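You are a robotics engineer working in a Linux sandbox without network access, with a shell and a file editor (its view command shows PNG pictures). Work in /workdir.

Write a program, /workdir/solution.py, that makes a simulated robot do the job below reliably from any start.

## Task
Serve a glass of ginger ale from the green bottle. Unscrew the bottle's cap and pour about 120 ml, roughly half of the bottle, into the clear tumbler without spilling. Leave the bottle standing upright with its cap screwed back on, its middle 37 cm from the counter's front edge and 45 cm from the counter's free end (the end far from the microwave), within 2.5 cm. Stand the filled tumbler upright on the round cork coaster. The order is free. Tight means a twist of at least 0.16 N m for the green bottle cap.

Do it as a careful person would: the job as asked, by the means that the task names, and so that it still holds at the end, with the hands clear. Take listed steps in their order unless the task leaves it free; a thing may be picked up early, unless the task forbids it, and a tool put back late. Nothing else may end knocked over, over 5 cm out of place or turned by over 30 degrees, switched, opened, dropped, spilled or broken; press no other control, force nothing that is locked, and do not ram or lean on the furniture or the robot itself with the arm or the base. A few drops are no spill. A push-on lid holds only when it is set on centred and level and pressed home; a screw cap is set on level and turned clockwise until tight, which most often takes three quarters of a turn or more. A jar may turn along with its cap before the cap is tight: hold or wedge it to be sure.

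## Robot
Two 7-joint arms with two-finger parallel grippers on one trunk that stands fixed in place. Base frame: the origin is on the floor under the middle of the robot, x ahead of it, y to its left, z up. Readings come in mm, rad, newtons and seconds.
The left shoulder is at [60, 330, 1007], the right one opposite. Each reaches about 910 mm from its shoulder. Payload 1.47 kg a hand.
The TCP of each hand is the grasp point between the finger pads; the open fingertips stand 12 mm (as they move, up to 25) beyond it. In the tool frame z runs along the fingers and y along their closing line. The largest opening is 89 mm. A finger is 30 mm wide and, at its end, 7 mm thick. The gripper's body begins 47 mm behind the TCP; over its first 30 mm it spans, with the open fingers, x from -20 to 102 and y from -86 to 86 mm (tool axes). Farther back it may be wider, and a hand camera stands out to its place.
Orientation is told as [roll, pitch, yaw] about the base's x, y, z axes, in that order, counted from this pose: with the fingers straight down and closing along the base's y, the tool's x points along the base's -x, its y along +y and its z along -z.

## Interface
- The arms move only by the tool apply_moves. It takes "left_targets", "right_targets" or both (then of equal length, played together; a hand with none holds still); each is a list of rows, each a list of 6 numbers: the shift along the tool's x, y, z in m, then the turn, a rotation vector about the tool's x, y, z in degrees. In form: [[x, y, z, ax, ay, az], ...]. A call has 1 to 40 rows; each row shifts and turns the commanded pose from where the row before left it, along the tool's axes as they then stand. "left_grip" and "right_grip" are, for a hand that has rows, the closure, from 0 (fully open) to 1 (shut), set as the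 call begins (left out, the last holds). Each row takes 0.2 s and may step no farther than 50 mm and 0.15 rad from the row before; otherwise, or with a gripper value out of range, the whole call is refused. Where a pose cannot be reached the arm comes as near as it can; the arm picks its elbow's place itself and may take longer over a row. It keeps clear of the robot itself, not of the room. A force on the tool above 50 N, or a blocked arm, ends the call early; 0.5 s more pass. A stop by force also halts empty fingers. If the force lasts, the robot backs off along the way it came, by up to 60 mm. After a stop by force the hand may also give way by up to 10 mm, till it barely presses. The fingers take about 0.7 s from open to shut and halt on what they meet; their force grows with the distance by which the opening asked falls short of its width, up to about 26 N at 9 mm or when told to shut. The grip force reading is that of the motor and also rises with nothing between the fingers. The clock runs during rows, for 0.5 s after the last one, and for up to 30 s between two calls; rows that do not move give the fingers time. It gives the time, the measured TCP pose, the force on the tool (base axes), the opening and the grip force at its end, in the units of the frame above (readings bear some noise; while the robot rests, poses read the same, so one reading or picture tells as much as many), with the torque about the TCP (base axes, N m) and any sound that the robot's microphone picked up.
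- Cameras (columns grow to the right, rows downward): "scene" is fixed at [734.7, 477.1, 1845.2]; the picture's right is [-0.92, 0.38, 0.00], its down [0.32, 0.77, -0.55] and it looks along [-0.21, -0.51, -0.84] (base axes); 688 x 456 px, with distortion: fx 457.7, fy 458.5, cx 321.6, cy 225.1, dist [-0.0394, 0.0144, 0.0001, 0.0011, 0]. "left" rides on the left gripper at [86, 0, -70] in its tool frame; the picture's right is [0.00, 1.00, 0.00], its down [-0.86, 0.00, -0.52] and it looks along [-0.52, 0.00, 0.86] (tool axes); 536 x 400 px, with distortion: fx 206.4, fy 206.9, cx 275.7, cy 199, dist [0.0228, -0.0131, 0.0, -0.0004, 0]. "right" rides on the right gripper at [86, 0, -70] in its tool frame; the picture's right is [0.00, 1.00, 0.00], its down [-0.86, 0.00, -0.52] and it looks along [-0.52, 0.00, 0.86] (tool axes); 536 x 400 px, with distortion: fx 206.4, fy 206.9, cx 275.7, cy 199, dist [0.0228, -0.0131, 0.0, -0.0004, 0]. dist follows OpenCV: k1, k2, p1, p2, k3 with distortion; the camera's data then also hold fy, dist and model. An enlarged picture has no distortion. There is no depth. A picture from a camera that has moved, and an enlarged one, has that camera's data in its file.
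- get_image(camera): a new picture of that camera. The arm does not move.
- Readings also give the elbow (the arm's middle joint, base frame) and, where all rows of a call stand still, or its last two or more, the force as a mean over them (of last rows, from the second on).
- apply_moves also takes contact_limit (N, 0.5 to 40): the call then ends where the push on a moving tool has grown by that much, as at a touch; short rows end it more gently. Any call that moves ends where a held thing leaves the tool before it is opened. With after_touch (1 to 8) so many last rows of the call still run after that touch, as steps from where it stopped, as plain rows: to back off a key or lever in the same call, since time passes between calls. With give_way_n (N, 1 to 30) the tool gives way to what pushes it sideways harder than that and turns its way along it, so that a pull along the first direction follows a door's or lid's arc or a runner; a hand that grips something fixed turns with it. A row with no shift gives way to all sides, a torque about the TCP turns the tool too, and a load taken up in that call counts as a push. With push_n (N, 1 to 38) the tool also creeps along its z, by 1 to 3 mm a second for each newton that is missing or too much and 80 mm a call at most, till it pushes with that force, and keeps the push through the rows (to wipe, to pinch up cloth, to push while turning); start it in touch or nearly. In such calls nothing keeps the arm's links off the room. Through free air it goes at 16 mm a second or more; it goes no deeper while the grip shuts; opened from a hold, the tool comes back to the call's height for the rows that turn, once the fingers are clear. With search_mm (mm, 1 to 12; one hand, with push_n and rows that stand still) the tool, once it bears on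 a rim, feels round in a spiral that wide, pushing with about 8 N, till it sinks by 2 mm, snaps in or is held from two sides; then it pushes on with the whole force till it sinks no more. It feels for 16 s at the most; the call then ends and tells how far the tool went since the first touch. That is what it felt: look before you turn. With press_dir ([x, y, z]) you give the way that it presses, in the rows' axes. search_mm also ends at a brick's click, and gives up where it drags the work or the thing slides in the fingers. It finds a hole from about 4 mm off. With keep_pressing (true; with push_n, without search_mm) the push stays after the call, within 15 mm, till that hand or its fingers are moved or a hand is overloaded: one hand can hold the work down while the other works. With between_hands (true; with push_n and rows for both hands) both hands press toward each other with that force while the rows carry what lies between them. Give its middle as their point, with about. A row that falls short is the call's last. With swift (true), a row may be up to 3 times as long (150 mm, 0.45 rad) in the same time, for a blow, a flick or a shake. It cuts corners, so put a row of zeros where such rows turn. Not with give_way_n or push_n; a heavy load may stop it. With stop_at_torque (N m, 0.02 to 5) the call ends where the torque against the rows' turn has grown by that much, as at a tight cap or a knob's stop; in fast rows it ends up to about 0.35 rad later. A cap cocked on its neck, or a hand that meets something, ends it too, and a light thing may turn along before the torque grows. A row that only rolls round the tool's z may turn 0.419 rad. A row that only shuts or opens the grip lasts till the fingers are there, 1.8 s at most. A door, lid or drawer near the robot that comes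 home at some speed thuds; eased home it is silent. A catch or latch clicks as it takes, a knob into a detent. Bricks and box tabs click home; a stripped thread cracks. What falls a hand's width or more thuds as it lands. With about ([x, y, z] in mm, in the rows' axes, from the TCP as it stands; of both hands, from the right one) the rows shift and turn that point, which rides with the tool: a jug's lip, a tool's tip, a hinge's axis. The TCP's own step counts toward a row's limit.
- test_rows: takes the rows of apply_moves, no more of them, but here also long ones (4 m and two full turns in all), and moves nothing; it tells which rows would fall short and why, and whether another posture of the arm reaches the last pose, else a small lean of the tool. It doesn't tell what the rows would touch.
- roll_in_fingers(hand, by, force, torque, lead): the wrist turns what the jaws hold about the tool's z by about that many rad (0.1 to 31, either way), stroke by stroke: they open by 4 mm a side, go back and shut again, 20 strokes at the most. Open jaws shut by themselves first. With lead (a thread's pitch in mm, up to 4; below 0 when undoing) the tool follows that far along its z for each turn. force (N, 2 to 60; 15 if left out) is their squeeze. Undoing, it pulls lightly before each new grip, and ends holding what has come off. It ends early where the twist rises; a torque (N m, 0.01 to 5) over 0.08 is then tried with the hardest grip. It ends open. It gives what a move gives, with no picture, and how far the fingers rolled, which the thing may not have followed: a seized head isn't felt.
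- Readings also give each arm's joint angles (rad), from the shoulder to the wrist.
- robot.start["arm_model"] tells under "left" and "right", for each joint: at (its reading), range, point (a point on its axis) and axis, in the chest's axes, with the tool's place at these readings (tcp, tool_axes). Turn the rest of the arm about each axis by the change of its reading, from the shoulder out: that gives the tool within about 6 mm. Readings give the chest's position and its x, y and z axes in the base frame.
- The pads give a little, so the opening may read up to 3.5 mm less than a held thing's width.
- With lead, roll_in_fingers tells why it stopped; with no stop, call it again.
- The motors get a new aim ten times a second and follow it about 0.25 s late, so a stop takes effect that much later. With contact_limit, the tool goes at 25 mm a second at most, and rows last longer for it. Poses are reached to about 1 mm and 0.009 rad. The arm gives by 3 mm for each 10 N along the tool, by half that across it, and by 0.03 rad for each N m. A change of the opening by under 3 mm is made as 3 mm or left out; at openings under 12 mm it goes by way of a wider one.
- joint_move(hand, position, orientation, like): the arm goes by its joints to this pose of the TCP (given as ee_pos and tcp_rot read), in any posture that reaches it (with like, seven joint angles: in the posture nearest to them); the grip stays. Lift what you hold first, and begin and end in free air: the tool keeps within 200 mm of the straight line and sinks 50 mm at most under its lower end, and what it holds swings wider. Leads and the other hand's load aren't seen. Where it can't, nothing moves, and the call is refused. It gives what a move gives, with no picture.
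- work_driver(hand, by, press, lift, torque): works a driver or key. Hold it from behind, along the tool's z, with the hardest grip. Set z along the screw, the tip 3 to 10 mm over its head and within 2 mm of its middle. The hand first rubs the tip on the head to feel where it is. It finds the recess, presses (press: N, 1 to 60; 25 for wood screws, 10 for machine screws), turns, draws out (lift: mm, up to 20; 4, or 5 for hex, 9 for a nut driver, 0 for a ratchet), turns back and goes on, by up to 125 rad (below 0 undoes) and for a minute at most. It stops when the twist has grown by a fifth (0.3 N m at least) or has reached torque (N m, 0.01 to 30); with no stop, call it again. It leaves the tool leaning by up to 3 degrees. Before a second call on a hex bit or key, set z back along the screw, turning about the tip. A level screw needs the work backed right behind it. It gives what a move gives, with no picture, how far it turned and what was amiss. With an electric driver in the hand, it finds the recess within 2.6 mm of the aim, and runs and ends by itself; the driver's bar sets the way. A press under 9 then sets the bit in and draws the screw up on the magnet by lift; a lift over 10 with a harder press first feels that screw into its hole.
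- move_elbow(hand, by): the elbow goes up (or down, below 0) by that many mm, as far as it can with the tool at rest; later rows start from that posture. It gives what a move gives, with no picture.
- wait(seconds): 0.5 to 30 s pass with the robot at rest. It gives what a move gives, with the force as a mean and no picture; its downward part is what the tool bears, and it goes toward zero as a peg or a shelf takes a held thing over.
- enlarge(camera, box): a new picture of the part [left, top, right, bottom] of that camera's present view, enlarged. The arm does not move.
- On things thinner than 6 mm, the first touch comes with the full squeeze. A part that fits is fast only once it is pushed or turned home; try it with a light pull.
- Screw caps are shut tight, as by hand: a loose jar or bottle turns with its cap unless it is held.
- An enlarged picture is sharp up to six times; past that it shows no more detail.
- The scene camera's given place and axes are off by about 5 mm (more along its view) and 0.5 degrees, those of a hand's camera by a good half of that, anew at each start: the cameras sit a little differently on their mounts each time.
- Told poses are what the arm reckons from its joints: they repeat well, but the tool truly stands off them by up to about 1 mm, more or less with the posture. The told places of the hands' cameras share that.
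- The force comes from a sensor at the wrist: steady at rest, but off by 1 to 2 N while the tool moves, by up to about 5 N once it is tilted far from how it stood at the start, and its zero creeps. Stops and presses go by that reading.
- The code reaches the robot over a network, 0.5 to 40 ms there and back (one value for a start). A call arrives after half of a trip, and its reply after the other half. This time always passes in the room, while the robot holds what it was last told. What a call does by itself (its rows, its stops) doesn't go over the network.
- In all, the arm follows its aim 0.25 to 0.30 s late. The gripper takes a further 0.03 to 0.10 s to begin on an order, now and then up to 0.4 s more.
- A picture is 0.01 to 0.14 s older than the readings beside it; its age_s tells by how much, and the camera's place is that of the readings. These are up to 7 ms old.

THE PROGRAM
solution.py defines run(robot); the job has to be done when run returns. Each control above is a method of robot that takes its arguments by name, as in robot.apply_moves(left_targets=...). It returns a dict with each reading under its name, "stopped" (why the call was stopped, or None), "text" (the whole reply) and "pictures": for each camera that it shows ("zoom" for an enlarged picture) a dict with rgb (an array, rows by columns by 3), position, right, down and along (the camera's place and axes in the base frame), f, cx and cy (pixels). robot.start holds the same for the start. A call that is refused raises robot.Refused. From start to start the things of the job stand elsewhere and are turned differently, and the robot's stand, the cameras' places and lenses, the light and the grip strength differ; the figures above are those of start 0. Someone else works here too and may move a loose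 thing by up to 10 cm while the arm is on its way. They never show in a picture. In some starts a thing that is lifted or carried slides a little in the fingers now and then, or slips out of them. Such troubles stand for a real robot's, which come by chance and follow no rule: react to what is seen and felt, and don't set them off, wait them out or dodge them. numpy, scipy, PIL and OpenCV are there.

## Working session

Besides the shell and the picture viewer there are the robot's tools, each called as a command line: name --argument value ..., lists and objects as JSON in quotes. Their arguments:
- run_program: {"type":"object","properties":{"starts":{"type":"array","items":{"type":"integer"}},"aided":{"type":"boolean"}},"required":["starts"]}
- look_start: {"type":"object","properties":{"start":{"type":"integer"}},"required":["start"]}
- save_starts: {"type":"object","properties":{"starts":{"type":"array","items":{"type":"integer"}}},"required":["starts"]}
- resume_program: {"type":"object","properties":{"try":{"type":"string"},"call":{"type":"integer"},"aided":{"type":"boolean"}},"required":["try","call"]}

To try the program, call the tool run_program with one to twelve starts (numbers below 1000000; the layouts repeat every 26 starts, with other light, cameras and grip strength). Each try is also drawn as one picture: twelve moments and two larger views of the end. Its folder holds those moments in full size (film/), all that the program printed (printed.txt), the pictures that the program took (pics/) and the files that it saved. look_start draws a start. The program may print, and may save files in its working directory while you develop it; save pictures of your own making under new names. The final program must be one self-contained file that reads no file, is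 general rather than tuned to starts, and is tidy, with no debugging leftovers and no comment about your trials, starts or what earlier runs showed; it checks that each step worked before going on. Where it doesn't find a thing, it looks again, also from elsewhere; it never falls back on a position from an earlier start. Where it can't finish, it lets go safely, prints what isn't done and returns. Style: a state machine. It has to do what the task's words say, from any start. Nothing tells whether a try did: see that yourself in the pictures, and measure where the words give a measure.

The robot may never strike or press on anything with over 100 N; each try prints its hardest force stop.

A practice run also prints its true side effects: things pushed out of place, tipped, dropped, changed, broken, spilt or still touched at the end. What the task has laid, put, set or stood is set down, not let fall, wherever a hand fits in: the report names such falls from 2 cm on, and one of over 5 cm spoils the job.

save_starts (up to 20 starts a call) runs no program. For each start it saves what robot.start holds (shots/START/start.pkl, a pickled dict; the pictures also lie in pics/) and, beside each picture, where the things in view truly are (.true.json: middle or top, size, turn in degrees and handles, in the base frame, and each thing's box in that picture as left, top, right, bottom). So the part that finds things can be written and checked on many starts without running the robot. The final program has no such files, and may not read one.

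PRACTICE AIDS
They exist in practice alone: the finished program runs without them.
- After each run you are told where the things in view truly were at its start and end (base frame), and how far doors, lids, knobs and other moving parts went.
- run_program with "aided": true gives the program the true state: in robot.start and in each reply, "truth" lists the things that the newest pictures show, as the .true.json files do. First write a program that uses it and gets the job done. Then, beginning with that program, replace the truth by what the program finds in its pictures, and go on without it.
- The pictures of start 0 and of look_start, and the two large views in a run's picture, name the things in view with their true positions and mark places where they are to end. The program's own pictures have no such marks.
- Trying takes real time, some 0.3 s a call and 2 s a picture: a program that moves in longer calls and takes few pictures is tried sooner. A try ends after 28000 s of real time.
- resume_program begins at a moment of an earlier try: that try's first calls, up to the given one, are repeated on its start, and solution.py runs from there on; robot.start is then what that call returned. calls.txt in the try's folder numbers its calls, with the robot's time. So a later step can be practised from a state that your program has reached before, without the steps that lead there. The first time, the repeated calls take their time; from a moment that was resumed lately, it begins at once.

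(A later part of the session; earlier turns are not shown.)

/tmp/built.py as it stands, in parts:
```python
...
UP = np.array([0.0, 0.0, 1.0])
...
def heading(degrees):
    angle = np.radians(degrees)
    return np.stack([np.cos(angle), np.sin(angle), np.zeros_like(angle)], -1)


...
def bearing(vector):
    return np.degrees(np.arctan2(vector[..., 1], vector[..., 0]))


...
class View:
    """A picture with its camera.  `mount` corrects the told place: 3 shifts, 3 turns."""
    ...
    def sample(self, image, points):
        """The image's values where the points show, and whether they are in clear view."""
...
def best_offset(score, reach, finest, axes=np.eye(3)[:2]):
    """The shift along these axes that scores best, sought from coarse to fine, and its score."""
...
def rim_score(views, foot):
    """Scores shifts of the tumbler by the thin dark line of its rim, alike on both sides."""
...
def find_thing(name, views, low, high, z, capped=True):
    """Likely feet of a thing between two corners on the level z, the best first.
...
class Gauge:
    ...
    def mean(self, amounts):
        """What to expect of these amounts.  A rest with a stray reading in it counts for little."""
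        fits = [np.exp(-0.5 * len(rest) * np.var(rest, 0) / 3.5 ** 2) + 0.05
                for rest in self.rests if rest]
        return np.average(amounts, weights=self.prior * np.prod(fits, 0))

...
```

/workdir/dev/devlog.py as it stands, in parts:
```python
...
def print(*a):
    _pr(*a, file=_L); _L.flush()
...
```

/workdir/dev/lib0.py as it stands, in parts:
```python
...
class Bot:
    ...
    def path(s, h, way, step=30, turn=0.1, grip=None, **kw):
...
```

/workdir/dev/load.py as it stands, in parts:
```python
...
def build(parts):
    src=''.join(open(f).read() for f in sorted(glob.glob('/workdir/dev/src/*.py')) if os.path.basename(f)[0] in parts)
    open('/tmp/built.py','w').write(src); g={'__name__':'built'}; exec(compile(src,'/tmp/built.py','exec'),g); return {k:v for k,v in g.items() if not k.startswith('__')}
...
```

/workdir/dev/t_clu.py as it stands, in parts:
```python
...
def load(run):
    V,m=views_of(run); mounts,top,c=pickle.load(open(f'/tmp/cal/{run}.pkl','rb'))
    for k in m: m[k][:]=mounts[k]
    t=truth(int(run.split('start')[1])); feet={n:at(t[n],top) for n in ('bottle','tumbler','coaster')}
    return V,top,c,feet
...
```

```bash
cd /workdir/dev; cat src/c_plan.py
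```

```text
# ---------------------------------------------------------------------------- planning

Grip = collections.namedtuple("Grip", "height pitch width cost")
Leg = collections.namedtuple("Leg", "place axes width without load", defaults=(OPENING, (), 0.0))

HOLDER, CAPPER = "right", "left"
BODY_GRIP = Grip(61.0, 5.0, 52.0, 0.0)
GRIPS = {"bottle": [BODY_GRIP] + [Grip(155.0, pitch, 30.0, 6.0) for pitch in (25.0, 45.0, 65.0)],
         "tumbler": [Grip(74.0, pitch, 78.5, abs(pitch - 50) / 30) for pitch in (30, 50, 70, 88)]}
SIZES = {"bottle": (BOTTLE_R, CAP_TOP), "tumbler": (TUMBLER_R, TUMBLER_H),
         "cap": (CAP_R + 2, 2 * CAP_R)}
CAP_GRIP_H, CAP_OPENING, CAP_LOOK_H = 165.0, 46.0, 210.0
CAP_CARRY_H, CAP_HOVER_H, CAP_LOW_H = 165.0, 50.0, 12.0
STANDOFF, LIFT, FREE_H, CLUTTER_H = 80.0, 26.0, 225.0, 190.0
WRIST_REACH = 635.0

# Where the loose cap's middle lies in the tool, with the fingers straight down and slanting;
# and the pitches at which it is picked up and laid down: unlike ones give it a quarter turn.
STRAIGHT_PINCH, SLANT_PINCH = (0.0, 0.0, CAP_GRIP_H - CAP_TOP + CAP_H / 2), (-9.0, 0.0, 23.2)
CAP_PITCHES = ((90.0, 90.0), (30.0, 30.0), (30.0, 120.0), (120.0, 30.0))

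# Postures to start from; mirrored poses of the two arms have the same joint angles.
SEEDS = np.array([[0.5, -0.05, -0.25, 1.45, 0.0, 1.74, 0.25],
                  [-0.4, 0.55, 0.1, 1.8, 1.65, 1.4, -2.35],
                  [-0.8, 0.75, 0.7, 1.7, 1.2, 1.4, -1.9],
                  [0.9, 0.55, -0.1, 1.8, -1.65, 1.4, 2.35]])

# The way of the bottle's lip: tilt, distance short of the tumbler's middle, height over its rim.
LIP_WAY = np.array([(0, 100, 83), (22, 64, 82), (45, 24, 62), (60, 19, 39), (80, 15, 23),
                    (95, 13, 17), (115, 11, 17)], float)


class Arm:
    """One arm's kinematics, for stacks of postures."""

    def __init__(self, model, chest_place, chest_axes):
        chest = np.array(chest_axes, float)
        self.zero = np.array(model["at"])
        self.low, self.high = np.array(model["range"]).T
        self.pivots = np.array(model["point"]) @ chest + chest_place
        self.hinges = unit(np.array(model["axis"]) @ chest)
        self.tcp = np.array(model["tcp"]) @ chest + chest_place
        self.axes = Rotation.from_matrix((np.array(model["tool_axes"]) @ chest).T).as_matrix()
        self.shoulder = self.pivots[1]

    def forward(self, q):
        """The tool's place and axes, and each joint's pivot and hinge."""
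        axes, shift = np.tile(np.eye(3), (len(q), 1, 1)), np.zeros((len(q), 3))
        pivots, hinges = [], []
        for angle, pivot, hinge in zip((q - self.zero).T, self.pivots, self.hinges):
            pivots.append(axes @ pivot + shift)
            hinges.append(axes @ hinge)
            axes = axes @ turn(angle[:, None] * hinge)
            shift = pivots[-1] - axes @ pivot
        return axes @ self.tcp + shift, axes @ self.axes, np.stack(pivots, 1), np.stack(hinges, 1)

    def solve(self, q, place, axes, rounds):
        """Postures that reach the poses with the least change, and by how many mm they miss."""
        for k in range(rounds + 1):
            tcp, tool, pivots, hinges = self.forward(q)
            error = np.hstack([(place - tcp) / 300, turn_of(axes @ tool.transpose(0, 2, 1))])
            if k == rounds:
                return q, 300 * norm(error)
            rates = np.concatenate([np.cross(hinges, tcp[:, None] - pivots) / 300, hinges], 2)
            gram = rates.transpose(0, 2, 1) @ rates + 5e-4 * np.eye(6)
            change = (rates @ np.linalg.solve(gram, error[..., None]))[..., 0]
            change /= np.maximum(np.abs(change).max(1, keepdims=True) / 0.4, 1)
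            q = np.clip(q + change, self.low, self.high)

    def balls(self, q):
        """Middles of the balls that hold the arm's links; their radii are BALL_RADII."""
        tcp, tool, pivots, hinges = self.forward(q)
        elbow, wrist = pivots[:, 3], pivots[:, 4]
        forearm = unit(hinges[:, 4] * ((wrist - elbow) * hinges[:, 4]).sum(1, keepdims=True))
        middles = [(self.shoulder + elbow) / 2, elbow, elbow - 80 * hinges[:, 3]]
        middles += [wrist - back * forearm - aside * hinges[:, 3]
                    for back, aside in ((285, 82), (215, 50), (215, 0), (145, 0), (75, 0))]
        middles += [wrist + aside * hinges[:, 5] for aside in (-55, 55)]
        middles += [tcp + tool @ point for point in ((0, 0, -255), (0, 0, -210), (0, 0, -165),
                                                     (0, 0, -110), (89, 0, -81), (0, 0, -35))]
        return np.stack(middles, 1)


BALL_RADII = np.array([60, 65, 55, 55, 50, 50, 48, 48, 48, 48, 45, 45, 45, 62, 30, 65], float)
WRIST, LINKS = 8, 13


@functools.lru_cache(maxsize=None)
def hand_points(width):
    return np.vstack([box_points(low, high, 45.0) for low, high in hand_boxes(width)])


class World:
    """The counter, the clutter on it, and where the things of the job stand."""

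    def __init__(self, corner, clutter, feet, cap_axis):
        self.corner, self.top, self.feet, self.cap_axis = corner, corner[2], feet, cap_axis
        self.goal = corner + (PLACE_FROM_FRONT, PLACE_FROM_END, 0)
        grid = plan_grid(SURVEY_LOW, SURVEY_HIGH, MAP_STEP, self.top)
        for foot in feet.values():
            clutter = clutter & (norm((grid - foot)[..., :2]) > 75)
        self.to_clutter = np.maximum(ndimage.distance_transform_edt(~clutter) * MAP_STEP - 22, 0)

    def inside(self, points):
        """How far inside the counter's front edge and free end."""
        return (points[..., :2] - self.corner[:2]).min(-1)

    def clearance(self, points, without=()):
        """Distance from points to the wall, the clutter and the things."""
        height = points[..., 2] - self.top
        cells = np.clip((points[..., :2] - SURVEY_LOW) / MAP_STEP + 0.5, 0,
                        np.array(self.to_clutter.shape) - 1).astype(int)
        gap = np.hypot(self.to_clutter[cells[..., 0], cells[..., 1]],
                       np.maximum(height - CLUTTER_H, 0))
        gap = np.minimum(gap, self.corner[0] + COUNTER_DEPTH - points[..., 0])
        for name, (radius, tall) in SIZES.items():
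            if name in self.feet and name not in without:
                away = points - self.feet[name]
                gap = np.minimum(gap, np.hypot(np.maximum(norm(away[..., :2]) - radius, 0),
                                               np.maximum(away[..., 2] - tall, 0)))
        return gap

    def above(self, points):
        """Distance from points to the counter."""
        height = points[..., 2] - self.top
        return np.hypot(np.minimum(self.inside(points), 0), np.maximum(height, 0))

    def free_spots(self, name, low, high, step):
        """Spots of the bare counter where this thing could stand."""
        spots = plan_grid(low, high, step, self.top).reshape(-1, 3).astype(float)
        radius = SIZES[name][0]
        room = np.minimum(self.clearance(spots, (name,)), self.inside(spots))
        return spots[(room > radius + 45)
                     & (norm(spots - self.feet["coaster"]) > radius + COASTER_R + 15)]

    def supposing(self, **feet):
        """The world with things at other feet, or (None) gone."""
        other, feet = copy.copy(self), {**self.feet, **feet}
        other.feet = {name: foot for name, foot in feet.items() if foot is not None}
        return other


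def strain(value, least, easy):
    """A cost that grows as value sinks from easy to least, and is endless below that."""
    return np.where(value < least, np.inf, np.maximum((easy - value) / (easy - least), 0) ** 2)


def posture_cost(arm, q, world, others, leg):
    """How awkward postures are: near a joint's end, the arm's full reach, or anything else."""
    tcp, tool, pivots, _ = arm.forward(q)
    balls = arm.balls(q)
    points = tcp[:, None] + hand_points(leg.width) @ tool.transpose(0, 2, 1)
    links = np.minimum(world.clearance(balls, leg.without), world.above(balls)) - BALL_RADII
    costs = [3 * strain(np.minimum(q - arm.low, arm.high - q).min(1), 0.1, 0.45),
             3 * strain(WRIST_REACH - norm(pivots[:, 4] - arm.shoulder), 0, 50),
             4 * strain(links[:, :WRIST].min(1), 15, 55),
             4 * strain(links[:, WRIST:LINKS].min(1), 6, 35),
             4 * strain(world.clearance(points, leg.without).min(1), 7, 45),
             strain(world.above(points).min(1), 6, 12),
             3 * strain((norm(balls[:, :, None] - others) - BALL_RADII
                         - BALL_RADII[:, None]).min((1, 2)), 5, 60),
             3 * strain((norm(balls[:, WRIST:, None] - balls[:, None, :2]) - BALL_RADII[:2]
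                         - BALL_RADII[WRIST:, None]).min((1, 2)), 10, 60),
             3 * strain(norm((balls[:, WRIST:] - arm.shoulder)[..., :2]).min(1), 150, 220)]
    if leg.load:
        under = tcp * (1, 1, 0) + world.top * UP
        costs += [4 * strain(world.clearance(under, leg.without) - leg.load, 0, 45),
                  4 * strain(world.inside(under), 10, leg.load + 45)]
    if leg.load and "tumbler" not in leg.without:
        costs.append(4.0 * (norm((tcp - world.feet["coaster"])[:, :2]) < COASTER_R + leg.load))
    return sum(costs)


def rehearse(arm, q, cost, legs, world, others):
    """Follows the legs from a stack of postures as the arm would.  Gives end postures and costs."""
    q, cost = q.copy(), cost + np.zeros(len(q))
    for leg in legs:
        live = np.flatnonzero(np.isfinite(cost))
        if not len(live):
            break
        place, axes, _, _ = arm.forward(q[live])
        shift = np.broadcast_to(leg.place, (len(q), 3))[live] - place
        swing = turn_of(np.broadcast_to(leg.axes, (len(q), 3, 3))[live] @ axes.transpose(0, 2, 1))
        count = int(max(norm(shift).max() / 35, norm(swing).max() / 0.2)) + 1
        worst = np.zeros(len(live))
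        for share in np.linspace(0, 1, count + 1)[1:]:
            k = np.flatnonzero(np.isfinite(worst))
            if not len(k):
                break
            moved, miss = arm.solve(q[live[k]], place[k] + share * shift[k],
                                    turn(share * swing[k]) @ axes[k], 2)
            jump = np.abs(moved - q[live[k]]).max(1)
            worst[k] = np.maximum(worst[k], posture_cost(arm, moved, world, others, leg)
                                  + strain(-miss, -3, -2) + 3 * strain(-jump, -0.6, -0.3))
            q[live[k]] = moved
        cost[live] += worst
    return q, cost


def enter(arm, seeds, leg, world, others):
    """Postures in which the arm stands at a leg's end, and their costs."""
    q, miss = arm.solve(seeds, leg.place, leg.axes, 18)
    return q, posture_cost(arm, q, world, others, leg) + strain(-miss, -2, -1)


def choices(**options):
    """Every combination of the options, as arrays of equal length."""
    picks = np.array(list(itertools.product(*(range(len(v)) for v in options.values()))))
    picks = picks.reshape(-1, len(options)).T
    return types.SimpleNamespace(**{name: np.asarray(values, float)[pick]
                                    for (name, values), pick in zip(options.items(), picks)})


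def reach_legs(world, name, foot, grip, yaw):
    """From free air down to the place before a thing, and on to the grip."""
    axes, grasp = aim(yaw, grip.pitch), foot + grip.height * UP
    ready = grasp - STANDOFF * axes[..., 2]
    entry = ready + np.maximum(world.top + FREE_H - ready[..., 2:], 0) * UP
    return [Leg(entry, axes), Leg(ready, axes), Leg(grasp, axes, OPENING, (name,))]


def carry_legs(name, grip, stops):
    """Lifted, past stops of (foot, yaw), and down at the last."""
    level = np.maximum(stops[0][0][..., 2:], stops[-1][0][..., 2:]) + LIFT
    places = [foot * (1, 1, 0) + level * UP for foot, _ in stops] + [stops[-1][0]]
    yaws = [yaw for _, yaw in stops] + [stops[-1][1]]
    legs = [Leg(place + grip.height * UP, aim(yaw, grip.pitch), grip.width, (name,), SIZES[name][0])
            for place, yaw in zip(places, yaws)]
    return [legs[0]._replace(load=0.0)] + legs[1:]


def with_dip(world, name, grip, legs):
    """The legs of a carried thing, with a dip just before they pass over the coaster.

    If it has slid low enough to catch on the coaster's edge, it touches the counter there.
    """
    shares = np.linspace(0, 1, 100)
    for k, (start, end) in enumerate(zip(legs, legs[1:]), 1):
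        way = start.place + shares[:, None] * (end.place - start.place)
        gaps = norm((way - world.feet["coaster"])[:, :2]) - COASTER_R - SIZES[name][0]
        if gaps[0] > 0 > gaps.min():
            near = np.argmax(gaps < 12)
            axes = turn(shares[near] * turn_of(end.axes @ start.axes.T)) @ start.axes
            high, low = Leg(way[near], axes), Leg(at(way[near], world.top + grip.height + 12), axes)
            return legs[:k] + [high, low, high] + legs[k:]
    return legs


def pour_leg(tumbler, yaw, tilt, slid=(0.0, 0.0)):
    """The holder's pose with the bottle tilted over the tumbler.

    slid is how far the mouth lies off its place in the upright grip: ahead, and up.
    """
    ahead = heading(yaw)
    toward = np.cross(ahead, UP)
    offset = slid[0] * ahead + (slid[1] + MOUTH_H - BODY_GRIP.height) * UP + MOUTH_R * toward
    short, over = (np.interp(tilt, LIP_WAY[:, 0], column) for column in LIP_WAY.T[1:])
    tip = turn(np.radians(tilt) * ahead)
    lip = tumbler - short * toward + (TUMBLER_H + over) * UP
    return Leg(lip - np.einsum("...ij,...j->...i", tip, offset), tip @ aim(yaw, BODY_GRIP.pitch),
               BODY_GRIP.width, ("bottle", "tumbler"))


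def pour_legs(tumbler, yaw):
    beside = pour_leg(tumbler, yaw, 0)._replace(without=("bottle",), load=BOTTLE_R)
    return [beside] + [pour_leg(tumbler, yaw, tilt) for tilt in (22, 45, 60, 80, 102)]


def holder_legs(world, foot, first, yaw=None):
    """The holder's way to the bottle, and on through a pour at this yaw if there is one."""
    legs = [leg._replace(without=("bottle",))
            for leg in reach_legs(world, "bottle", foot, BODY_GRIP, first)]
    if yaw is not None:
        legs += carry_legs("bottle", BODY_GRIP, [(foot, first)])[:1]
        legs += pour_legs(world.feet["tumbler"], yaw)
    return legs


def neck_leg(foot, height, yaw):
    return Leg(foot + height * UP, aim(yaw, 90.0), CAP_OPENING, ("bottle",))


def pinch_leg(foot, axis, yaw, pitch, over=0.0):
    """The pose that has the loose cap between the fingertips, or one so far over it."""
    axes, pinch = aim(yaw, pitch), STRAIGHT_PINCH if pitch == 90 else SLANT_PINCH
    middle = foot + cap_middle(axis) + np.multiply.outer(over, UP)
    return Leg(middle - axes @ pinch, axes, CAP_OPENING)


class Planner:
    """Plans by rehearsing many ways at once.  The arm that does not work waits, parked."""

    def __init__(self, arms):
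        self.arms = arms
        self.parked = {hand: self.posture(hand, (350, 520, 1215), 30, 90) for hand in HANDS}
        self.others = {hand: arms[OTHER[hand]].balls(self.parked[OTHER[hand]][None])[0]
                       for hand in HANDS}

    def posture(self, hand, place, yaw, pitch):
        """A plain posture for a pose given for the left hand, and mirrored for the right."""
        place = np.multiply(place, (1, SIDE[hand], 1))
        return self.arms[hand].solve(SEEDS[:1], place, aim(SIDE[hand] * yaw, pitch), 40)[0][0]

    def swing_cost(self, world, hand, start, end, others=None):
        """The cost of going from one posture to another by the joints."""
        arm, share = self.arms[hand], np.linspace(0, 1, 25)[1:, None]
        q = start + share * (end - start)
        tcp = arm.forward(np.vstack([start, q]))[0]
        astray = norm(tcp[1:] - tcp[0] - share * (tcp[-1] - tcp[0])).max()
        sinks = min(tcp[0, 2], tcp[-1, 2]) - tcp[:, 2].min()
        cost = posture_cost(arm, q, world, self.others[hand] if others is None else others,
                            Leg(None, None)).max()
        return cost + strain(-astray, -190, -140) + strain(-sinks, -45, -25)

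    def pick(self, world, hand, postures, costs):
        """The cheapest way that the arm can swing into from where it is parked."""
        order = np.argsort(costs)[:12]
        totals = [costs[k] + self.swing_cost(world, hand, self.parked[hand], postures[k])
                  if np.isfinite(costs[k]) else np.inf for k in order]
        return order[np.argmin(totals)], min(totals)

    def transfer(self, world, name, target, grips):
        """The best way for one hand to stand a thing at the target, or None."""
        foot, best = world.feet[name], None
        aside = np.cross(UP, unit((target - foot) * (1, 1, 0) + (1e-6, 0, 0)))
        after = world.supposing(**{name: target})
        for bends in ([0.0], [-220.0, -150.0, -90.0, 90.0, 150.0, 220.0]):
            for grip, hand in itertools.product(grips, HANDS):
                if best and best.cost < grip.cost + 1:
                    continue
                arm, others = self.arms[hand], self.others[hand]
                slants = -SIDE[hand] * (np.arange(20, 120, 15) if grip is BODY_GRIP
                                        else np.arange(-60, 61, 30))
                c = choices(seed=SEEDS, first=slants, last=slants, bend=bends)
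                first = bearing(foot - arm.shoulder) + c.first
                last = bearing(target - arm.shoulder) + c.last
                via = (foot + target) / 2 + c.bend[:, None] * aside
                stops = [(foot, first), (via, (first + last) / 2), (target, last)]
                legs = reach_legs(world, name, foot, grip, first) + carry_legs(name, grip, stops)
                q, cost = enter(arm, c.seed, legs[0], world, others)
                end, cost = rehearse(arm, q, cost, legs[1:], world, others)
                entry, ready, _ = reach_legs(world, name, target, grip, last)
                _, cost = rehearse(arm, end, cost, [ready._replace(without=(name,)), entry],
                                   after, others)
                cost += grip.cost + np.abs(first - last) / 90 + np.abs(c.bend) / 100
                k, total = self.pick(world, hand, q, cost)
                if total < (best.cost if best else np.inf):
                    best = types.SimpleNamespace(hand=hand, grip=grip, first=first[k], last=last[k],
                                                 via=via[k], posture=q[k], cost=total)
            if best and best.cost < 12:
                break
        return best

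    def pourings(self, world, sites):
        """The yaws of the holder, and what pouring so would cost at each site of the tumbler."""
        arm, others, yaws = self.arms[HOLDER], self.others[HOLDER], np.arange(12.0, 135, 12)
        c = choices(seed=SEEDS[1:3], site=sites, yaw=yaws)
        legs = [leg._replace(without=("bottle", "tumbler")) for leg in pour_legs(c.site, c.yaw)]
        q, cost = enter(arm, c.seed, legs[0], world, others)
        cost = rehearse(arm, q, cost, legs[1:], world, others)[1]
        return yaws, cost.reshape(2, len(sites), len(yaws)).min(0)

    def serving(self, world, pouring=True):
        """Where the bottle is opened or shut, how it is held and how it is poured, or None."""
        holder, capper, others = self.arms[HOLDER], self.arms[CAPPER], self.others[HOLDER]
        world, yaws = world.supposing(cap=None), [75.0]
        if pouring:
            yaws, (cost,) = self.pourings(world, [world.feet["tumbler"]])
            yaws = [yaws[k] for k in np.argsort(cost)[:4] if np.isfinite(cost[k])]
        if not yaws:
            return None

        stations = np.vstack([world.feet["bottle"],
                              world.free_spots("bottle", (430, -240), (640, 330), 30)])
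        legs = [neck_leg(stations, h, bearing(stations - capper.shoulder))
                for h in (FREE_H + 10, CAP_GRIP_H)]
        capping, merit = rehearse(capper, np.tile(self.parked[CAPPER], (len(stations), 1)), 0.0,
                                  legs, world, self.others[CAPPER])
        near = pour_leg(world.feet["tumbler"], yaws[0], 0).place if pouring else stations[0]
        merit += norm(stations - near) / 100 + 3 * strain(world.inside(stations), 0, 150)
        merit[1:] += 8
        picks = [k for k in np.argsort(merit)[:30] if np.isfinite(merit[k])]
        if not picks:
            return None

        c = choices(seed=SEEDS[1:3], pick=picks, slant=np.arange(25, 105, 15), yaw=yaws)
        pick = c.pick.astype(int)
        foot = stations[pick]
        first = bearing(foot - holder.shoulder) + c.slant
        legs = holder_legs(world, foot, first, c.yaw if pouring else None)
        q, cost = enter(holder, c.seed, legs[0], world, others)
        held, cost = rehearse(holder, q, cost + merit[pick] + np.abs(first - c.yaw) / 60, legs[1:3],
                              world, others)
        apart = norm(holder.balls(held)[:, :, None] - capper.balls(capping[pick])[:, None, :LINKS])
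        cost += 3 * strain((apart - BALL_RADII[:, None] - BALL_RADII[:LINKS]).min((1, 2)), 20, 80)
        cost = rehearse(holder, held, cost, legs[3:], world, others)[1]
        k, total = self.pick(world, HOLDER, q, cost)
        if not np.isfinite(total):
            return None
        return types.SimpleNamespace(hand=HOLDER, grip=BODY_GRIP, station=foot[k], first=first[k],
                                     yaw=c.yaw[k] if pouring else None, posture=q[k], held=held[k],
                                     capping=capping[pick[k]], cost=total)

    def sites(self, world):
        """Places to fill the tumbler at, the best first."""
        free = world.free_spots("tumbler", (540, -20), (690, 260), 70)
        free = free[norm(free - world.feet["bottle"]) > 130]
        cost = self.pourings(world, free)[1].min(1) + norm(free - (580, 120, world.top)) / 100
        offers = [(world.feet["tumbler"], 0.5), (world.feet["coaster"] + COASTER_H * UP, 0.0)]
        rated = []
        for site, extra in offers + [(free[k], 3.0) for k in np.argsort(cost)[:2]]:
            serving = self.serving(world.supposing(tumbler=site))
            if serving:
                rated.append((serving.cost + extra, site))
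        return [site for _, site in sorted(rated, key=lambda pair: pair[0])]

    def cap_ways(self, world, serving, spots):
        """The likeliest ways for the cap from the neck to these spots: via, spot and merit.

        They keep off the holder and the counter's edge, and bend round the tumbler.
        """
        capper, foot = self.arms[CAPPER], serving.station
        over = pinch_leg(spots, UP, bearing(spots - capper.shoulder), 90.0, CAP_CARRY_H)
        cost = enter(capper, np.tile(serving.capping, (len(spots), 1)), over, world,
                     self.others[CAPPER])[1]
        c = choices(spot=spots, bend=(0, -60, 60, -110, 110))
        away = c.spot - foot
        via = foot + away / 2 + c.bend[:, None] * np.cross(UP, unit(away + 1e-6))
        path = np.vstack([np.linspace(foot, via, 8)[2:], np.linspace(via, c.spot, 8)])
        merit = (norm(away) / 50 + np.abs(c.bend) / 60
                 + 3 * strain(world.inside(path).min(0), 20, 140)
                 + np.minimum(3 * strain(norm(path - world.feet["tumbler"]).min(0), 55, 110), 12)
                 + strain((unit(path - foot + 1e-6) @ heading(serving.first)).min(0), -0.5, 0.2))
        picks = np.argsort(merit + np.repeat(cost, 5))[:100]
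        return via[picks], c.spot[picks], merit[picks]

    def resting(self, world, serving, spots=None):
        """The best spot for the cap to wait on while the holder has the bottle, or None."""
        holder, capper, foot = self.arms[HOLDER], self.arms[CAPPER], serving.station
        world = world.supposing(bottle=foot, cap=None)
        if spots is None:
            spots = world.free_spots("cap", foot[:2] - 315, foot[:2] + 360, 30)
        vias, spots, merit = self.cap_ways(world, serving, spots)
        c = choices(pick=range(len(spots)), slant=np.arange(-135, 136, 45), swing=(-90, 90))
        pick, ahead = c.pick.astype(int), bearing(foot - capper.shoulder)
        spot, yaw = spots[pick], ahead + c.slant
        way = [pinch_leg(under, UP, ahead + share * c.slant, 90.0, CAP_CARRY_H)
               for under, share in ((foot, 0), (vias[pick], 0.5), (spot, 1))]
        q, cost = rehearse(capper, np.tile(serving.capping, (len(pick), 1)), merit[pick], way[1:],
                           world.supposing(bottle=None), self.others[CAPPER])
        cost += (np.abs(c.slant) + np.abs(c.slant + c.swing)) / 200
        legs = [pinch_leg(spot, UP, turned, 90.0, CAP_LOW_H) for turned in (yaw, yaw + c.swing)]
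        cost = rehearse(capper, q, cost, legs, world, holder.balls(serving.held[None])[0])[1]
        legs = holder_legs(world, foot, serving.first, serving.yaw)
        order = np.argsort(cost)
        tries = order[np.sort(np.unique(spot[order], return_index=True, axis=0)[1])][:8]
        totals = [rehearse(holder, serving.posture[None], cost[k], legs,
                           world.supposing(cap=spot[k]), self.others[HOLDER])[1][0] for k in tries]
        if not np.isfinite(totals).any():
            return None
        k = tries[np.argmin(totals)]
        return types.SimpleNamespace(spot=spot[k], yaw=yaw[k], swing=c.swing[k], cost=min(totals),
                                     way=[Leg(leg.place[k], leg.axes[k]) for leg in way])

    def righting(self, world, target):
        """The best way for one hand to bring the cap nearer to lying top up at the target, or None.

        A cap on its side can be stood up where it lies in the open with its top to the shoulder.
        """
        foot, axis, best = world.feet["cap"], world.cap_axis, None
        world, lying = world.supposing(cap=None), abs(axis[2]) < 0.5
        yaws = bearing(axis) + np.arange(0, 360, 180 if lying else 30)
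        spots = np.vstack([target, world.free_spots("cap", (470, -200), (700, 450), 70)])
        for hand, (first, last) in itertools.product(HANDS, CAP_PITCHES[:None if lying else -1]):
            arm, others, c = self.arms[hand], self.others[hand], choices(seed=SEEDS, yaw=yaws)
            entry, near = (pinch_leg(foot, axis, c.yaw, first, h) for h in (FREE_H - 25, 15.0))
            start, cost = enter(arm, c.seed, entry, world, others)
            q, cost = rehearse(arm, start, cost, [near], world, others)
            picks = [k for k in np.argsort(cost)[:5] if np.isfinite(cost[k])]
            if not picks:
                continue
            d = choices(pick=picks, spot=spots, swing=np.arange(-135, 136, 45), over=(LIFT, 180.0))
            pick = d.pick.astype(int)
            yaw = c.yaw[pick]
            after = aim(yaw + d.swing, last) @ aim(yaw, first).transpose(0, 2, 1) @ axis
            in_way = 2 * strain(world.clearance(d.spot + 130 * after * (1, 1, 0)), -1, 120)
            cost = (cost[pick] + norm(d.spot - target) / 40 + d.over / 30 + np.abs(d.swing) / 90
                    + 3 * strain(world.inside(d.spot), 20, 140)
                    + (30 + 4 * in_way) * (1 - after[:, 2])
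                    + 10 * (after * heading(bearing(d.spot - arm.shoulder))).sum(1))
            cost[(norm(d.spot - foot) < 40) & (after @ axis > 0.9)] = np.inf
            cost[np.argsort(cost)[250:]] = np.inf
            legs = [pinch_leg(foot, axis, yaw, first, d.over)]
            legs += [pinch_leg(d.spot, after, yaw + d.swing, last, over)
                     for over in (d.over, 15.0, FREE_H - 25)]
            k, total = self.pick(world, hand, start[pick],
                                 rehearse(arm, q[pick], cost, legs, world, others)[1])
            if total < (best.cost if best else np.inf):
                best = types.SimpleNamespace(
                    hand=hand, posture=start[pick[k]], yaw=yaw[k], first=first, last=last,
                    swing=d.swing[k], over=d.over[k], spot=d.spot[k], after=after[k], cost=total)
        return best
```

```bash
cd /workdir/dev; cat src/d_body.py src/d_gauge.py; cat load.py; cat t_dry.py
```

```text
# ---------------------------------------------------------------------------- the robot

STILL = [0.0] * 6


def opened(hand, width):
    """The option that sets a hand's opening as a move begins."""
    return {hand + "_grip": float(1 - width / OPENING)}


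class Body:
    """The robot's controls, in terms of poses in the base frame."""

    def __init__(self, robot):
        self.robot, self.now = robot, robot.start
        self.arms = {hand: Arm(self.now["arm_model"][hand], self.now["chest position"],
                               self.now["chest axes"]) for hand in HANDS}
        self.mounts = {camera: np.zeros(6) for camera in HANDS + ("scene",)}
        self.first_views = {camera: self.view(camera, self.now["pictures"][camera])
                            for camera in self.mounts}
        self.first_poses = {hand: self.pose(hand) for hand in HANDS}

    def call(self, control, **arguments):
        try:
            self.now = {**self.now, **getattr(self.robot, control)(**arguments)}
        except self.robot.Refused as refusal:
            raise Trouble(f"{control} was refused: {refusal}") from refusal
        return self.now

    def pose(self, hand):
        axes = Rotation.from_euler("xyz", self.now[hand + "_tcp_rot"]).as_matrix() @ FINGERS_DOWN
        return np.array(self.now[hand + "_ee_pos"], float), axes

    def posture(self, hand):
        return np.array(self.now[hand + "_joint angles"], float)

    def width(self, hand):
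        return self.now[hand + "_width"]

    def rows(self, hand, legs, step, swing):
        """The rows that take the tool past the ends of the legs."""
        (place, axes), rows = self.pose(hand), []
        for leg in legs:
            twist = turn_of(axes.T @ leg.axes)
            count = int(max(norm(leg.place - place) / step, norm(twist) / swing)) + 1
            for k in range(count):
                shift = (axes @ turn(twist * k / count)).T @ (leg.place - place) / count
                rows.append([*(shift / 1000).tolist(), *np.degrees(twist / count).tolist()])
            place, axes = leg.place, leg.axes
        return rows

    def play(self, hand, rows, **options):
        """Plays rows; tells why they were stopped, or None."""
        for k in range(0, len(rows), 40):
            self.call("apply_moves", **{hand + "_targets": rows[k:k + 40]}, **options)
            if self.now["stopped"]:
                break
        return self.now["stopped"]

    def is_at(self, hand, leg):
        place, axes = self.pose(hand)
        return norm(place - leg.place) < 6 and norm(turn_of(axes.T @ leg.axes)) < 0.06

    def check_arrival(self, hand, leg):
        if not self.is_at(hand, leg):
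            raise Trouble(f"the {hand} hand has not arrived")

    def move(self, hand, legs, step=45.0, **options):
        """Moves the tool along the legs, makes up once for a miss, and checks its arrival."""
        for way in (legs, legs[-1:]):
            if self.play(hand, self.rows(hand, way, step, 0.14), **options):
                raise Trouble(f"the {hand} hand was stopped on its way")
            if self.is_at(hand, legs[-1]):
                break
        self.check_arrival(hand, legs[-1])

    def move_both(self, legs):
        """Moves each hand along its leg, both at once."""
        rows = {hand: self.rows(hand, [leg], 48.0, 0.145) for hand, leg in legs.items()}
        count = max(map(len, rows.values()))
        self.call("apply_moves", **{hand + "_targets": (some + [STILL] * count)[:count]
                                    for hand, some in rows.items()})
        for hand, leg in legs.items():
            self.check_arrival(hand, leg)

    def shifted(self, hand, shift):
        place, axes = self.pose(hand)
        return Leg(place + shift, axes)

    def roll(self, hand, angle):
        """Rolls the tool about its own z."""
        count = int(abs(angle) / 0.41) + 1
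        if self.play(hand, [[0.0] * 5 + [float(np.degrees(angle)) / count]] * count):
            raise Trouble(f"the {hand} hand was stopped as it rolled")

    def grip(self, hand, width):
        self.play(hand, [STILL], **opened(hand, width))
        return self.width(hand)

    def go(self, hand, posture):
        """Takes the arm to a posture by its joints."""
        if np.abs(self.posture(hand) - posture).max() < 0.03:
            return
        (place,), (axes,), _, _ = self.arms[hand].forward(posture[None])
        with warnings.catch_warnings():
            warnings.simplefilter("ignore")
            angles = Rotation.from_matrix(axes @ FINGERS_DOWN).as_euler("xyz")
        self.call("joint_move", hand=hand, position=place.tolist(), orientation=angles.tolist(),
                  like=posture.tolist())
        if self.now["stopped"] or norm(self.pose(hand)[0] - place) > 10:
            raise Trouble(f"the {hand} arm has not reached its posture")

    def bears(self, hand):
        """The downward force on the resting tool."""
        return -self.call("wait", seconds=0.5)[hand + "_mean force"][2]

    def solids(self, camera):
        """Clouds of points on the parts of the robot that can hide things from a camera."""
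        solids = []
        for hand in HANDS:
            place, axes = self.pose(hand)
            boxes = hand_boxes(self.width(hand))
            for low, high in boxes[:-1] if hand == camera else boxes:
                points = box_points(np.minimum(low, high) - 1, np.maximum(low, high) + 1, 20.0)
                solids.append(place + points @ axes.T)
            if hand != camera:
                ball = unit(box_points((-1, -1, -1), (1, 1, 1), 0.9))
                middles = self.arms[hand].balls(self.posture(hand)[None])[0]
                solids += [middle + radius * ball
                           for middle, radius in zip(middles[:LINKS], BALL_RADII)]
        return solids

    def view(self, camera, picture):
        return View(camera, picture, self.mounts[camera], self.solids(camera))

    def look(self, camera):
        return self.view(camera, self.call("get_image", camera=camera)["pictures"][camera])

    def outlook(self, camera):
        """What a camera would take in now, without a new picture."""
        view = copy.copy(self.first_views[camera])
        if camera in HANDS:
            (old_place, old_axes), (place, axes) = self.first_poses[camera], self.pose(camera)
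            view.told_place = place + axes @ old_axes.T @ (view.told_place - old_place)
            view.told_axes = axes @ old_axes.T @ view.told_axes
        view.mask(self.solids(camera))
        return view

    def zoom(self, camera, points):
        """An enlarged picture of the part of a camera's view that holds the points."""
        view = self.outlook(camera)
        size = np.array(view.free.shape[::-1])
        pixels = view.project(points[view.rays(points)[:, 2] > 15])
        if not len(pixels):
            return self.look(camera)
        low, high = np.clip(pixels.min(0), 0, size), np.clip(pixels.max(0), 0, size)
        span = size * np.clip(((high - low) / size).max(), 1 / 6, 1)
        low = np.clip((low + high - span) / 2, 0, size - span)
        box = [int(v) for v in (*low, *(low + span))]
        return self.view(camera, self.call("enlarge", camera=camera, box=box)["pictures"]["zoom"])


# ---------------------------------------------------------------------------- the drink

# What the bottle holds (ml): standing, up to a level (mm); and at rest at a tilt (degrees).
FILLED = np.array([(91, 195), (105, 225), (110, 233), (120, 245), (130, 252), (149, 259)], float)
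HOLDS = np.array([(45, 260), (56, 250), (64, 239), (68, 230), (72, 215), (76, 192), (80, 158),
                  (84, 120), (88, 82), (92, 47), (96, 19), (100, 5)], float)
DRAIN_S, ML_PER_N = 2.7, 100.0
EMPTY_N = {"bottle": 0.15, "tumbler": 2.6}

# How much may stand over the lip: no more for a calm stream, no less for one that won't dribble.
MOST_HEAD_ML, LEAST_HEAD_ML = 55.0, 18.0


class Gauge:
    """Reckons how much has left the bottle, for each amount that it may have held at first.

    What stands over the lip drains off at a rate in step with it.  The portion is roughly half of
    the bottle; the level that was seen, the weight lost while the bottle rests at a tilt, and its
    weight before and after the pour tell which amount to believe in.
    """

    def __init__(self):
        self.first = np.arange(130.0, 260.0)
        self.left = self.first.copy()
        self.prior = np.exp(-((self.first - 2 * PORTION_ML) / 55) ** 2)
        self.level = None
        self.rests = []
        self.clock, self.tilt = 0.0, 0.0

    def see(self, level):
        self.level = level
        if level is not None:
            self.prior *= 1 + 300 * np.exp(-((self.first - np.interp(level, *FILLED.T)) / 6) ** 2)

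    def run(self, clock, tilt):
        """Lets the drink run till this time, while the bottle turns evenly to this tilt."""
        count = 20
        share = 1 - np.exp(-max(clock - self.clock, 0) / count / DRAIN_S)
        for angle in np.linspace(self.tilt, tilt, count):
            self.left -= share * np.maximum(self.left - np.interp(angle, *HOLDS.T), 0)
        self.clock, self.tilt = max(clock, self.clock), tilt

    def turn(self, start, end, tilt):
        """Notes a move of the wrist; it changes the zero of the weighing."""
        self.run(start, self.tilt)
        self.run(end, tilt)
        self.rests.append([])

    def weigh(self, clock, newtons):
        self.run(clock, self.tilt)
        self.rests[-1].append(newtons * ML_PER_N - self.left)

    def compare(self, before, newtons):
        """Takes in how much lighter the upright bottle is than when these amounts were in it."""
        self.prior *= np.exp(-0.5 * ((before - self.left - newtons * ML_PER_N) / 20) ** 2) + 0.005

    def mean(self, amounts):
        """What to expect of these amounts.  A rest with a stray reading in it counts for little."""
        fits = [np.exp(-0.5 * len(rest) * np.var(rest, 0) / 3.5 ** 2) + 0.05
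                for rest in self.rests if rest]
        return np.average(amounts, weights=self.prior * np.prod(fits, 0))

    @property
    def poured(self):
        return self.mean(self.first - self.left)

    def weight(self, name):
        drink = self.poured if name == "tumbler" else self.mean(self.left)
        return EMPTY_N[name] + drink / ML_PER_N

    def next_tilt(self):
        left = self.mean(self.left)
        doubt = np.sqrt(self.mean((self.left - left) ** 2))
        head = min(MOST_HEAD_ML - doubt, PORTION_ML - self.poured + LEAST_HEAD_ML)
        return np.interp(head - left, -HOLDS[:, 1], HOLDS[:, 0])

    def full_at(self):
        """The time at which the portion is out, if the tilt stays."""
        head = self.mean(np.maximum(self.left - np.interp(self.tilt, *HOLDS.T), 0))
        owed = max(PORTION_ML - self.poured, 0)
        return self.clock - DRAIN_S * np.log(1 - owed / head) if owed < head else np.inf
import glob,pickle,json,os,sys,numpy as np
def build(parts):
    src=''.join(open(f).read() for f in sorted(glob.glob('/workdir/dev/src/*.py')) if os.path.basename(f)[0] in parts)
    open('/tmp/built.py','w').write(src); g={'__name__':'built'}; exec(compile(src,'/tmp/built.py','exec'),g); return {k:v for k,v in g.items() if not k.startswith('__')}
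np.set_printoptions(precision=2,suppress=True,linewidth=170)
def truth(s):
    T={}
    for c in ['scene','left','right']:
        for t in json.load(open(f'/workdir/shots/{s%26}/pics/000_{c}.true.json'))['things']: T.setdefault(t['name'],t)
    c=T['counter top']['top']
    return dict(bottle=np.array(T['green bottle']['centre'][:2]),tumbler=np.array(T['tumbler']['centre'][:2]),coaster=np.array(T['coaster']['centre'][:2]),corner=np.array([c[0]-355,c[1]-670]))
import cv2
def logged(G,run,n):
    f=glob.glob('/workdir/runs/%s/v%03d*.pkl'%(run,n))[0]; d=pickle.load(open(f,'rb'))
    v=G['View'](d['camera'],{**d['picture'],'rgb':cv2.imdecode(d['png'],1)[:,:,::-1]},d['mount'])
    v.old_clear=cv2.imdecode(d['clear'],0); v.truth=d['truth']; v.state=d['state']; return v
import types
_B={}
def masked(G,run,n):
    v=logged(G,run,n); s=v.state
    if 'arm_model' not in s: s={**pickle.load(open('/workdir/shots/0/start.pkl','rb')),**s}
    b=G['Body'].__new__(G['Body']); b.now=s
    b.arms={h:G['Arm'](s['arm_model'][h],s['chest position'],s['chest axes']) for h in G['HANDS']}
    v.mask(b.solids(v.camera)); v.body=b; return v
def finds(name,pat='0*'):
    import re
    for f in sorted(glob.glob('/workdir/runs/%s/log.txt'%pat)):
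        n=0; run=f.split('/')[-2]
        for l in open(f):
            m=re.match(r'#(\d+)',l)
            if m: n=int(m[1])
            if l.strip().startswith('find %s 1 '%name): yield run,n,eval(l.strip().split(' ',3)[3])
# dry run of the job's decisions on perturbed layouts
from t_plan import *
G=build('abcde'); globals().update(G)
def dry(s,seed,shake):
    rng=np.random.default_rng(seed*100+s)
    st=pickle.load(open(f'../shots/{s}/start.pkl','rb'))
    arms={h:Arm(st['arm_model'][h],st['chest position'],st['chest axes']) for h in HANDS}
    w0=setup(s)[1]; w=World.__new__(World); vars(w).update(vars(w0))
    w.corner=w.corner+np.r_[rng.normal(3,1),rng.normal(1,2),0]; w.goal=w.corner+(370,450,0)
    j=Job.__new__(Job); j.__dict__.update(planner=Planner(arms),gauge=Gauge(),world=w,held={},cap='on',cap_tight=True,served=False,site=None,errand=None,serving=None,resting=None,setbacks=0)
    out=[]
    def nudge(name):
        for _ in range(200):
            f=w.feet[name]*(1,1,0)+925*UP+rng.uniform(40,100)*heading(rng.uniform(0,360.))
            r=EXTENTS[name][0]
            if min(w.clearance(f,(name,)),w.inside(f)+15)>r+15 and (name=='coaster' or norm(f-w.feet['coaster'])>r+60): 
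                w.feet[name]=f; out.append('*%s%s'%(name[0],f[:2].round().astype(int).tolist())); return
    who=rng.choice(THINGS); when=rng.choice([0,0,1,2,3])
    state=j.decide; n=0
    while state!=j.inspect:
        nm=state.__name__
        if nm in('transfer','hold'):
            if shake and n==when and not (who=='coaster' and j.in_place('tumbler')): nudge(who); n+=1; state=j.decide; continue
            n+=1
            if n>12: out.append('!!!! loop'); break
        if nm=='transfer':
            name,t,way=j.errand; w.feet[name]=t+np.r_[rng.normal(0,1.5,2),0]; out.append('%s%s%.0f'%(name[0].upper(),way.hand[0],way.cost)); state=j.decide
        elif nm=='hold':
            r=j.resting; out.append('S%.0f R%.0f%s'%(j.serving.cost,r.cost,'~' if norm(np.cross(unit(r.way[1].place-r.way[0].place),r.way[2].place-r.way[0].place))>5 else '')); j.served=True; state=j.decide
        else:
            try: state=state()
            except Trouble as e:
                out.append('[%s]'%e); j.setbacks+=1; state=j.decide
                for k in THINGS: w.feet[k]=w.feet[k]+np.r_[rng.normal(0,.5,2),0]
                if j.setbacks>2: out.append('!!!! %s'%{k:v.round().tolist() for k,v in w.feet.items()}); break
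    return out
if __name__=='__main__':
    seed,shake=int(sys.argv[1]),int(sys.argv[2])
    for s in [int(a) for a in sys.argv[3:]] or range(26):
        t=time.time(); print(seed,s,*dry(s,seed,shake),'%.0fs'%(time.time()-t),flush=True)
```

```bash
cd /workdir/dev; cat t_fill.py; ls ../runs/027_start100 ../runs/027_start100/pics | head -40; ls ../runs/027_start100/pics | tail -12; cat ../runs/027_start100/pics/$(ls ../runs/027_start100/pics | grep json | tail -1)
```

```text
from load import *
import re
G=build('abcd'); globals().update(G)
def crop(run,n,foot=None):
    v=logged(G,run,n); t=v.truth['tumbler']; foot=t-46*UP
    sh,sc=best_offset(rim_score([v],foot),6,0.3); foot=foot+sh
    b=bearing(v.place-foot); ang=np.linspace(-60,60,150); H=np.arange(70,-6,-0.2)
    R=33.5+H*(40-33.5)/92-1.5
    P=foot+H[:,None,None]*UP+R[:,None,None]*heading(b+ang)[None]
    im=v.sample(v.rgb[:,:,::-1].copy(),P)[0].copy()
    im=cv2.resize(im,(200,380)); im=np.clip((im.astype(float)-im.mean())*2+128,0,255).astype(np.uint8)
    for h in range(0,70,5): cv2.line(im,(0,int((70-h)*5)),(14 if h%10==0 else 7,int((70-h)*5)),(0,0,255),1); (h%10==0) and cv2.putText(im,str(h),(15,int((70-h)*5)+4),0,0.4,(0,0,255),1)
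    cv2.putText(im,'%s %d'%(run[1:].replace('_start','/'),n),(40,14),0,0.5,(0,255,255),2)
    cv2.putText(im,'el%.0f s%.1f'%(np.degrees(np.arctan2(v.place[2]-foot[2]-40,norm((v.place-foot)[:2]))),sc/.3),(40,32),0,0.5,(0,255,255),2)
    return im
ims=[crop('010_start5',128),crop('010_start5',132)]
for d in sorted(sum((glob.glob('/workdir/runs/%s_start*'%a) for a in sys.argv[1:]),[]),key=lambda s:int(s.split('start')[1])):
    run=d.split('/')[-1]; n=0; st=None; c=[]
    for l in open(d+'/log.txt'):
        m=re.match(r'#(\d+)',l)
        if m: n=int(m[1])
        if l.startswith('====='): st=l[6:].strip()
        if '-- regrip' in l and st=='put_back': c.append(n)
    if not c: continue
    fs=[k for k in range(c[-1],c[-1]+6) if glob.glob(d+'/v%03d_right*'%k)]
    try: ims.append(crop(run,fs[0]))
    except Exception as e: print(run,e)
while len(ims)%8: ims.append(np.zeros_like(ims[0]))
cv2.imwrite('/workdir/my/a.png',np.vstack([np.hstack(ims[i:i+8]) for i in range(0,len(ims),8)]))
../runs/027_start100:
calls.txt
film
film.png
pics
printed.txt
solution.py

../runs/027_start100/pics:
000_left.json
000_left.png
000_right.json
000_right.png
000_scene.json
000_scene.png
003_left.json
003_left.png
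004_right.json
004_right.png
007_left.json
007_left.png
008_right.json
008_right.png
010_left.json
010_left.png
011_right.json
011_right.png
013_left.json
013_left.png
014_right.json
014_right.png
018_zoom.json
018_zoom.png
022_zoom.json
022_zoom.png
024_zoom.json
024_zoom.png
027_zoom.json
027_zoom.png
030_zoom.json
242_zoom.json
242_zoom.png
243_zoom.json
243_zoom.png
256_zoom.json
256_zoom.png
260_zoom.json
260_zoom.png
261_zoom.json
261_zoom.png
262_zoom.json
262_zoom.png
{"position": [424.0, 563.3, 1284.2], "right": [0.4989, -0.8667, -0.0], "down": [-0.7437, -0.4282, 0.5135], "along": [-0.445, -0.2562, -0.8581], "f": 861.9, "cx": -551.9, "cy": 220.7, "age_s": 0.105}
```

```bash
cd /workdir/dev; cat ../runs/027_start100/printed.txt; tail -32 ../runs/027_start100/calls.txt | cut -c1-170; ls ../runs/027_start100/film; ls ../runs/027_start100/pics/*.png | xargs -n1 basename | tr '\n' ' '
```

```text
200 456.1 s apply_moves
201 456.1 s enlarge
202 457.3 s apply_moves
203 461.0 s joint_move
204 464.2 s joint_move
205 464.2 s enlarge
206 465.8 s apply_moves
207 465.8 s enlarge
208 469.7 s apply_moves
209 469.8 s enlarge
210 471.0 s wait
211 472.7 s apply_moves
212 472.8 s enlarge
213 472.9 s enlarge
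214 474.2 s wait
215 475.8 s apply_moves
216 476.8 s wait
217 483.5 s apply_moves
218 484.5 s wait
219 491.1 s apply_moves
220 492.2 s wait
221 494.6 s apply_moves
222 495.7 s wait
223 496.8 s apply_moves
224 498.0 s apply_moves
225 498.0 s enlarge
226 499.5 s apply_moves
227 500.3 s joint_move
228 503.3 s joint_move
229 503.4 s enlarge
230 503.6 s enlarge
231 503.7 s enlarge
00_0s.png
01_47s.png
02_69s.png
03_91s.png
04_107s.png
05_134s.png
06_154s.png
07_239s.png
08_285s.png
09_345s.png
10_445s.png
11_504s.png
000_left.png 000_right.png 000_scene.png 003_left.png 004_right.png 007_left.png 008_right.png 010_left.png 011_right.png 013_left.png 014_right.png 018_zoom.png 022_zoom.png 024_zoom.png 027_zoom.png 030_zoom.png 031_zoom.png 047_zoom.png 052_zoom.png 055_zoom.png 056_zoom.png 058_zoom.png 062_zoom.png 063_zoom.png 078_zoom.png 084_zoom.png 086_zoom.png 089_zoom.png 093_zoom.png 096_zoom.png 109_zoom.png 110_zoom.png 114_zoom.png 115_zoom.png 123_zoom.png 124_right.png 126_zoom.png 127_right.png 129_zoom.png 130_right.png 158_zoom.png 163_zoom.png 166_zoom.png 169_zoom.png 170_zoom.png 192_zoom.png 196_zoom.png 198_zoom.png 201_zoom.png 204_zoom.png 205_zoom.png 220_zoom.png 221_zoom.png 230_zoom.png 234_zoom.png 236_zoom.png 239_zoom.png 242_zoom.png 243_zoom.png 256_zoom.png 260_zoom.png 261_zoom.png 262_zoom.png 
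```

```bash
cd /workdir/dev; cat > t_fill2.py <<'EOF'
# drink level of unaided runs, from pics/
from load import *
import re
G=build('abcd'); globals().update(G)
def pic(d,f):
    j=json.load(open(f'{d}/pics/{f[:-4]}.json')); j['rgb']=cv2.imread(f'{d}/pics/{f}')[:,:,::-1]
    return View('right',j,np.zeros(6))
def crop(d):
    fs=sorted((os.path.basename(f) for f in glob.glob(d+'/pics/*.png')),key=lambda f:int(f.split('_')[0]))
    # the last mouth picture followed by a long gap is the one before the pour
    num=lambda f:int(f.split('_')[0])
    ks=[k for k,f in enumerate(fs[:-1]) if f.endswith('right.png') and fs[k+1].endswith('zoom.png') and num(fs[k+1])-num(f)>14 and fs[k-1].endswith('zoom.png')]
    k=ks[-1]
    best=None
    for z in (925.,931.):
        a=[pic(d,f) for f in fs[k-4:k] if f.endswith('zoom.png')][-2:]
        p=a[-1].place
        f,s=find_thing('tumbler',a,p[:2]-260,p[:2]+260,z)[0]
        if best is None or s>best[1]: best=(f,s)
    foot=best[0]; v=pic(d,fs[k+1])
    sh,sc=best_offset(rim_score([v],foot),6,0.3); foot=foot+sh
    b=bearing(v.place-foot); ang=np.linspace(-60,60,150); H=np.arange(70,-6,-0.2)
    R=33.5+H*(40-33.5)/92-1.5
    P=foot+H[:,None,None]*UP+R[:,None,None]*heading(b+ang)[None]
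    im=v.sample(v.rgb[:,:,::-1].copy(),P)[0].copy()
    im=cv2.resize(im,(200,380)); im=np.clip((im.astype(float)-im.mean())*2+128,0,255).astype(np.uint8)
    for h in range(0,70,5): cv2.line(im,(0,int((70-h)*5)),(14 if h%10==0 else 7,int((70-h)*5)),(0,0,255),1); (h%10==0) and cv2.putText(im,str(h),(15,int((70-h)*5)+4),0,0.4,(0,0,255),1)
    cv2.putText(im,'%s %s'%(d.split('start')[1],num(fs[k+1])),(40,14),0,0.5,(0,255,255),2)
    cv2.putText(im,'z%.0f s%.1f %.1f'%(foot[2],best[1],sc/.3),(40,32),0,0.5,(0,255,255),2)
    return im
ims=[]
for d in sorted(sum((glob.glob('/workdir/runs/%s_start*'%a) for a in sys.argv[1:]),[]),key=lambda s:int(s.split('start')[1])):
    try: ims.append(crop(d))
    except Exception as e: print(d,repr(e))
while len(ims)%6: ims.append(np.zeros_like(ims[0]))
cv2.imwrite('/workdir/my/a.png',np.vstack([np.hstack(ims[i:i+6]) for i in range(0,len(ims),6)]))
EOF
time python3 t_fill2.py 027
```

```text
real	0m11.997s
user	0m10.806s
sys	0m1.435s
```

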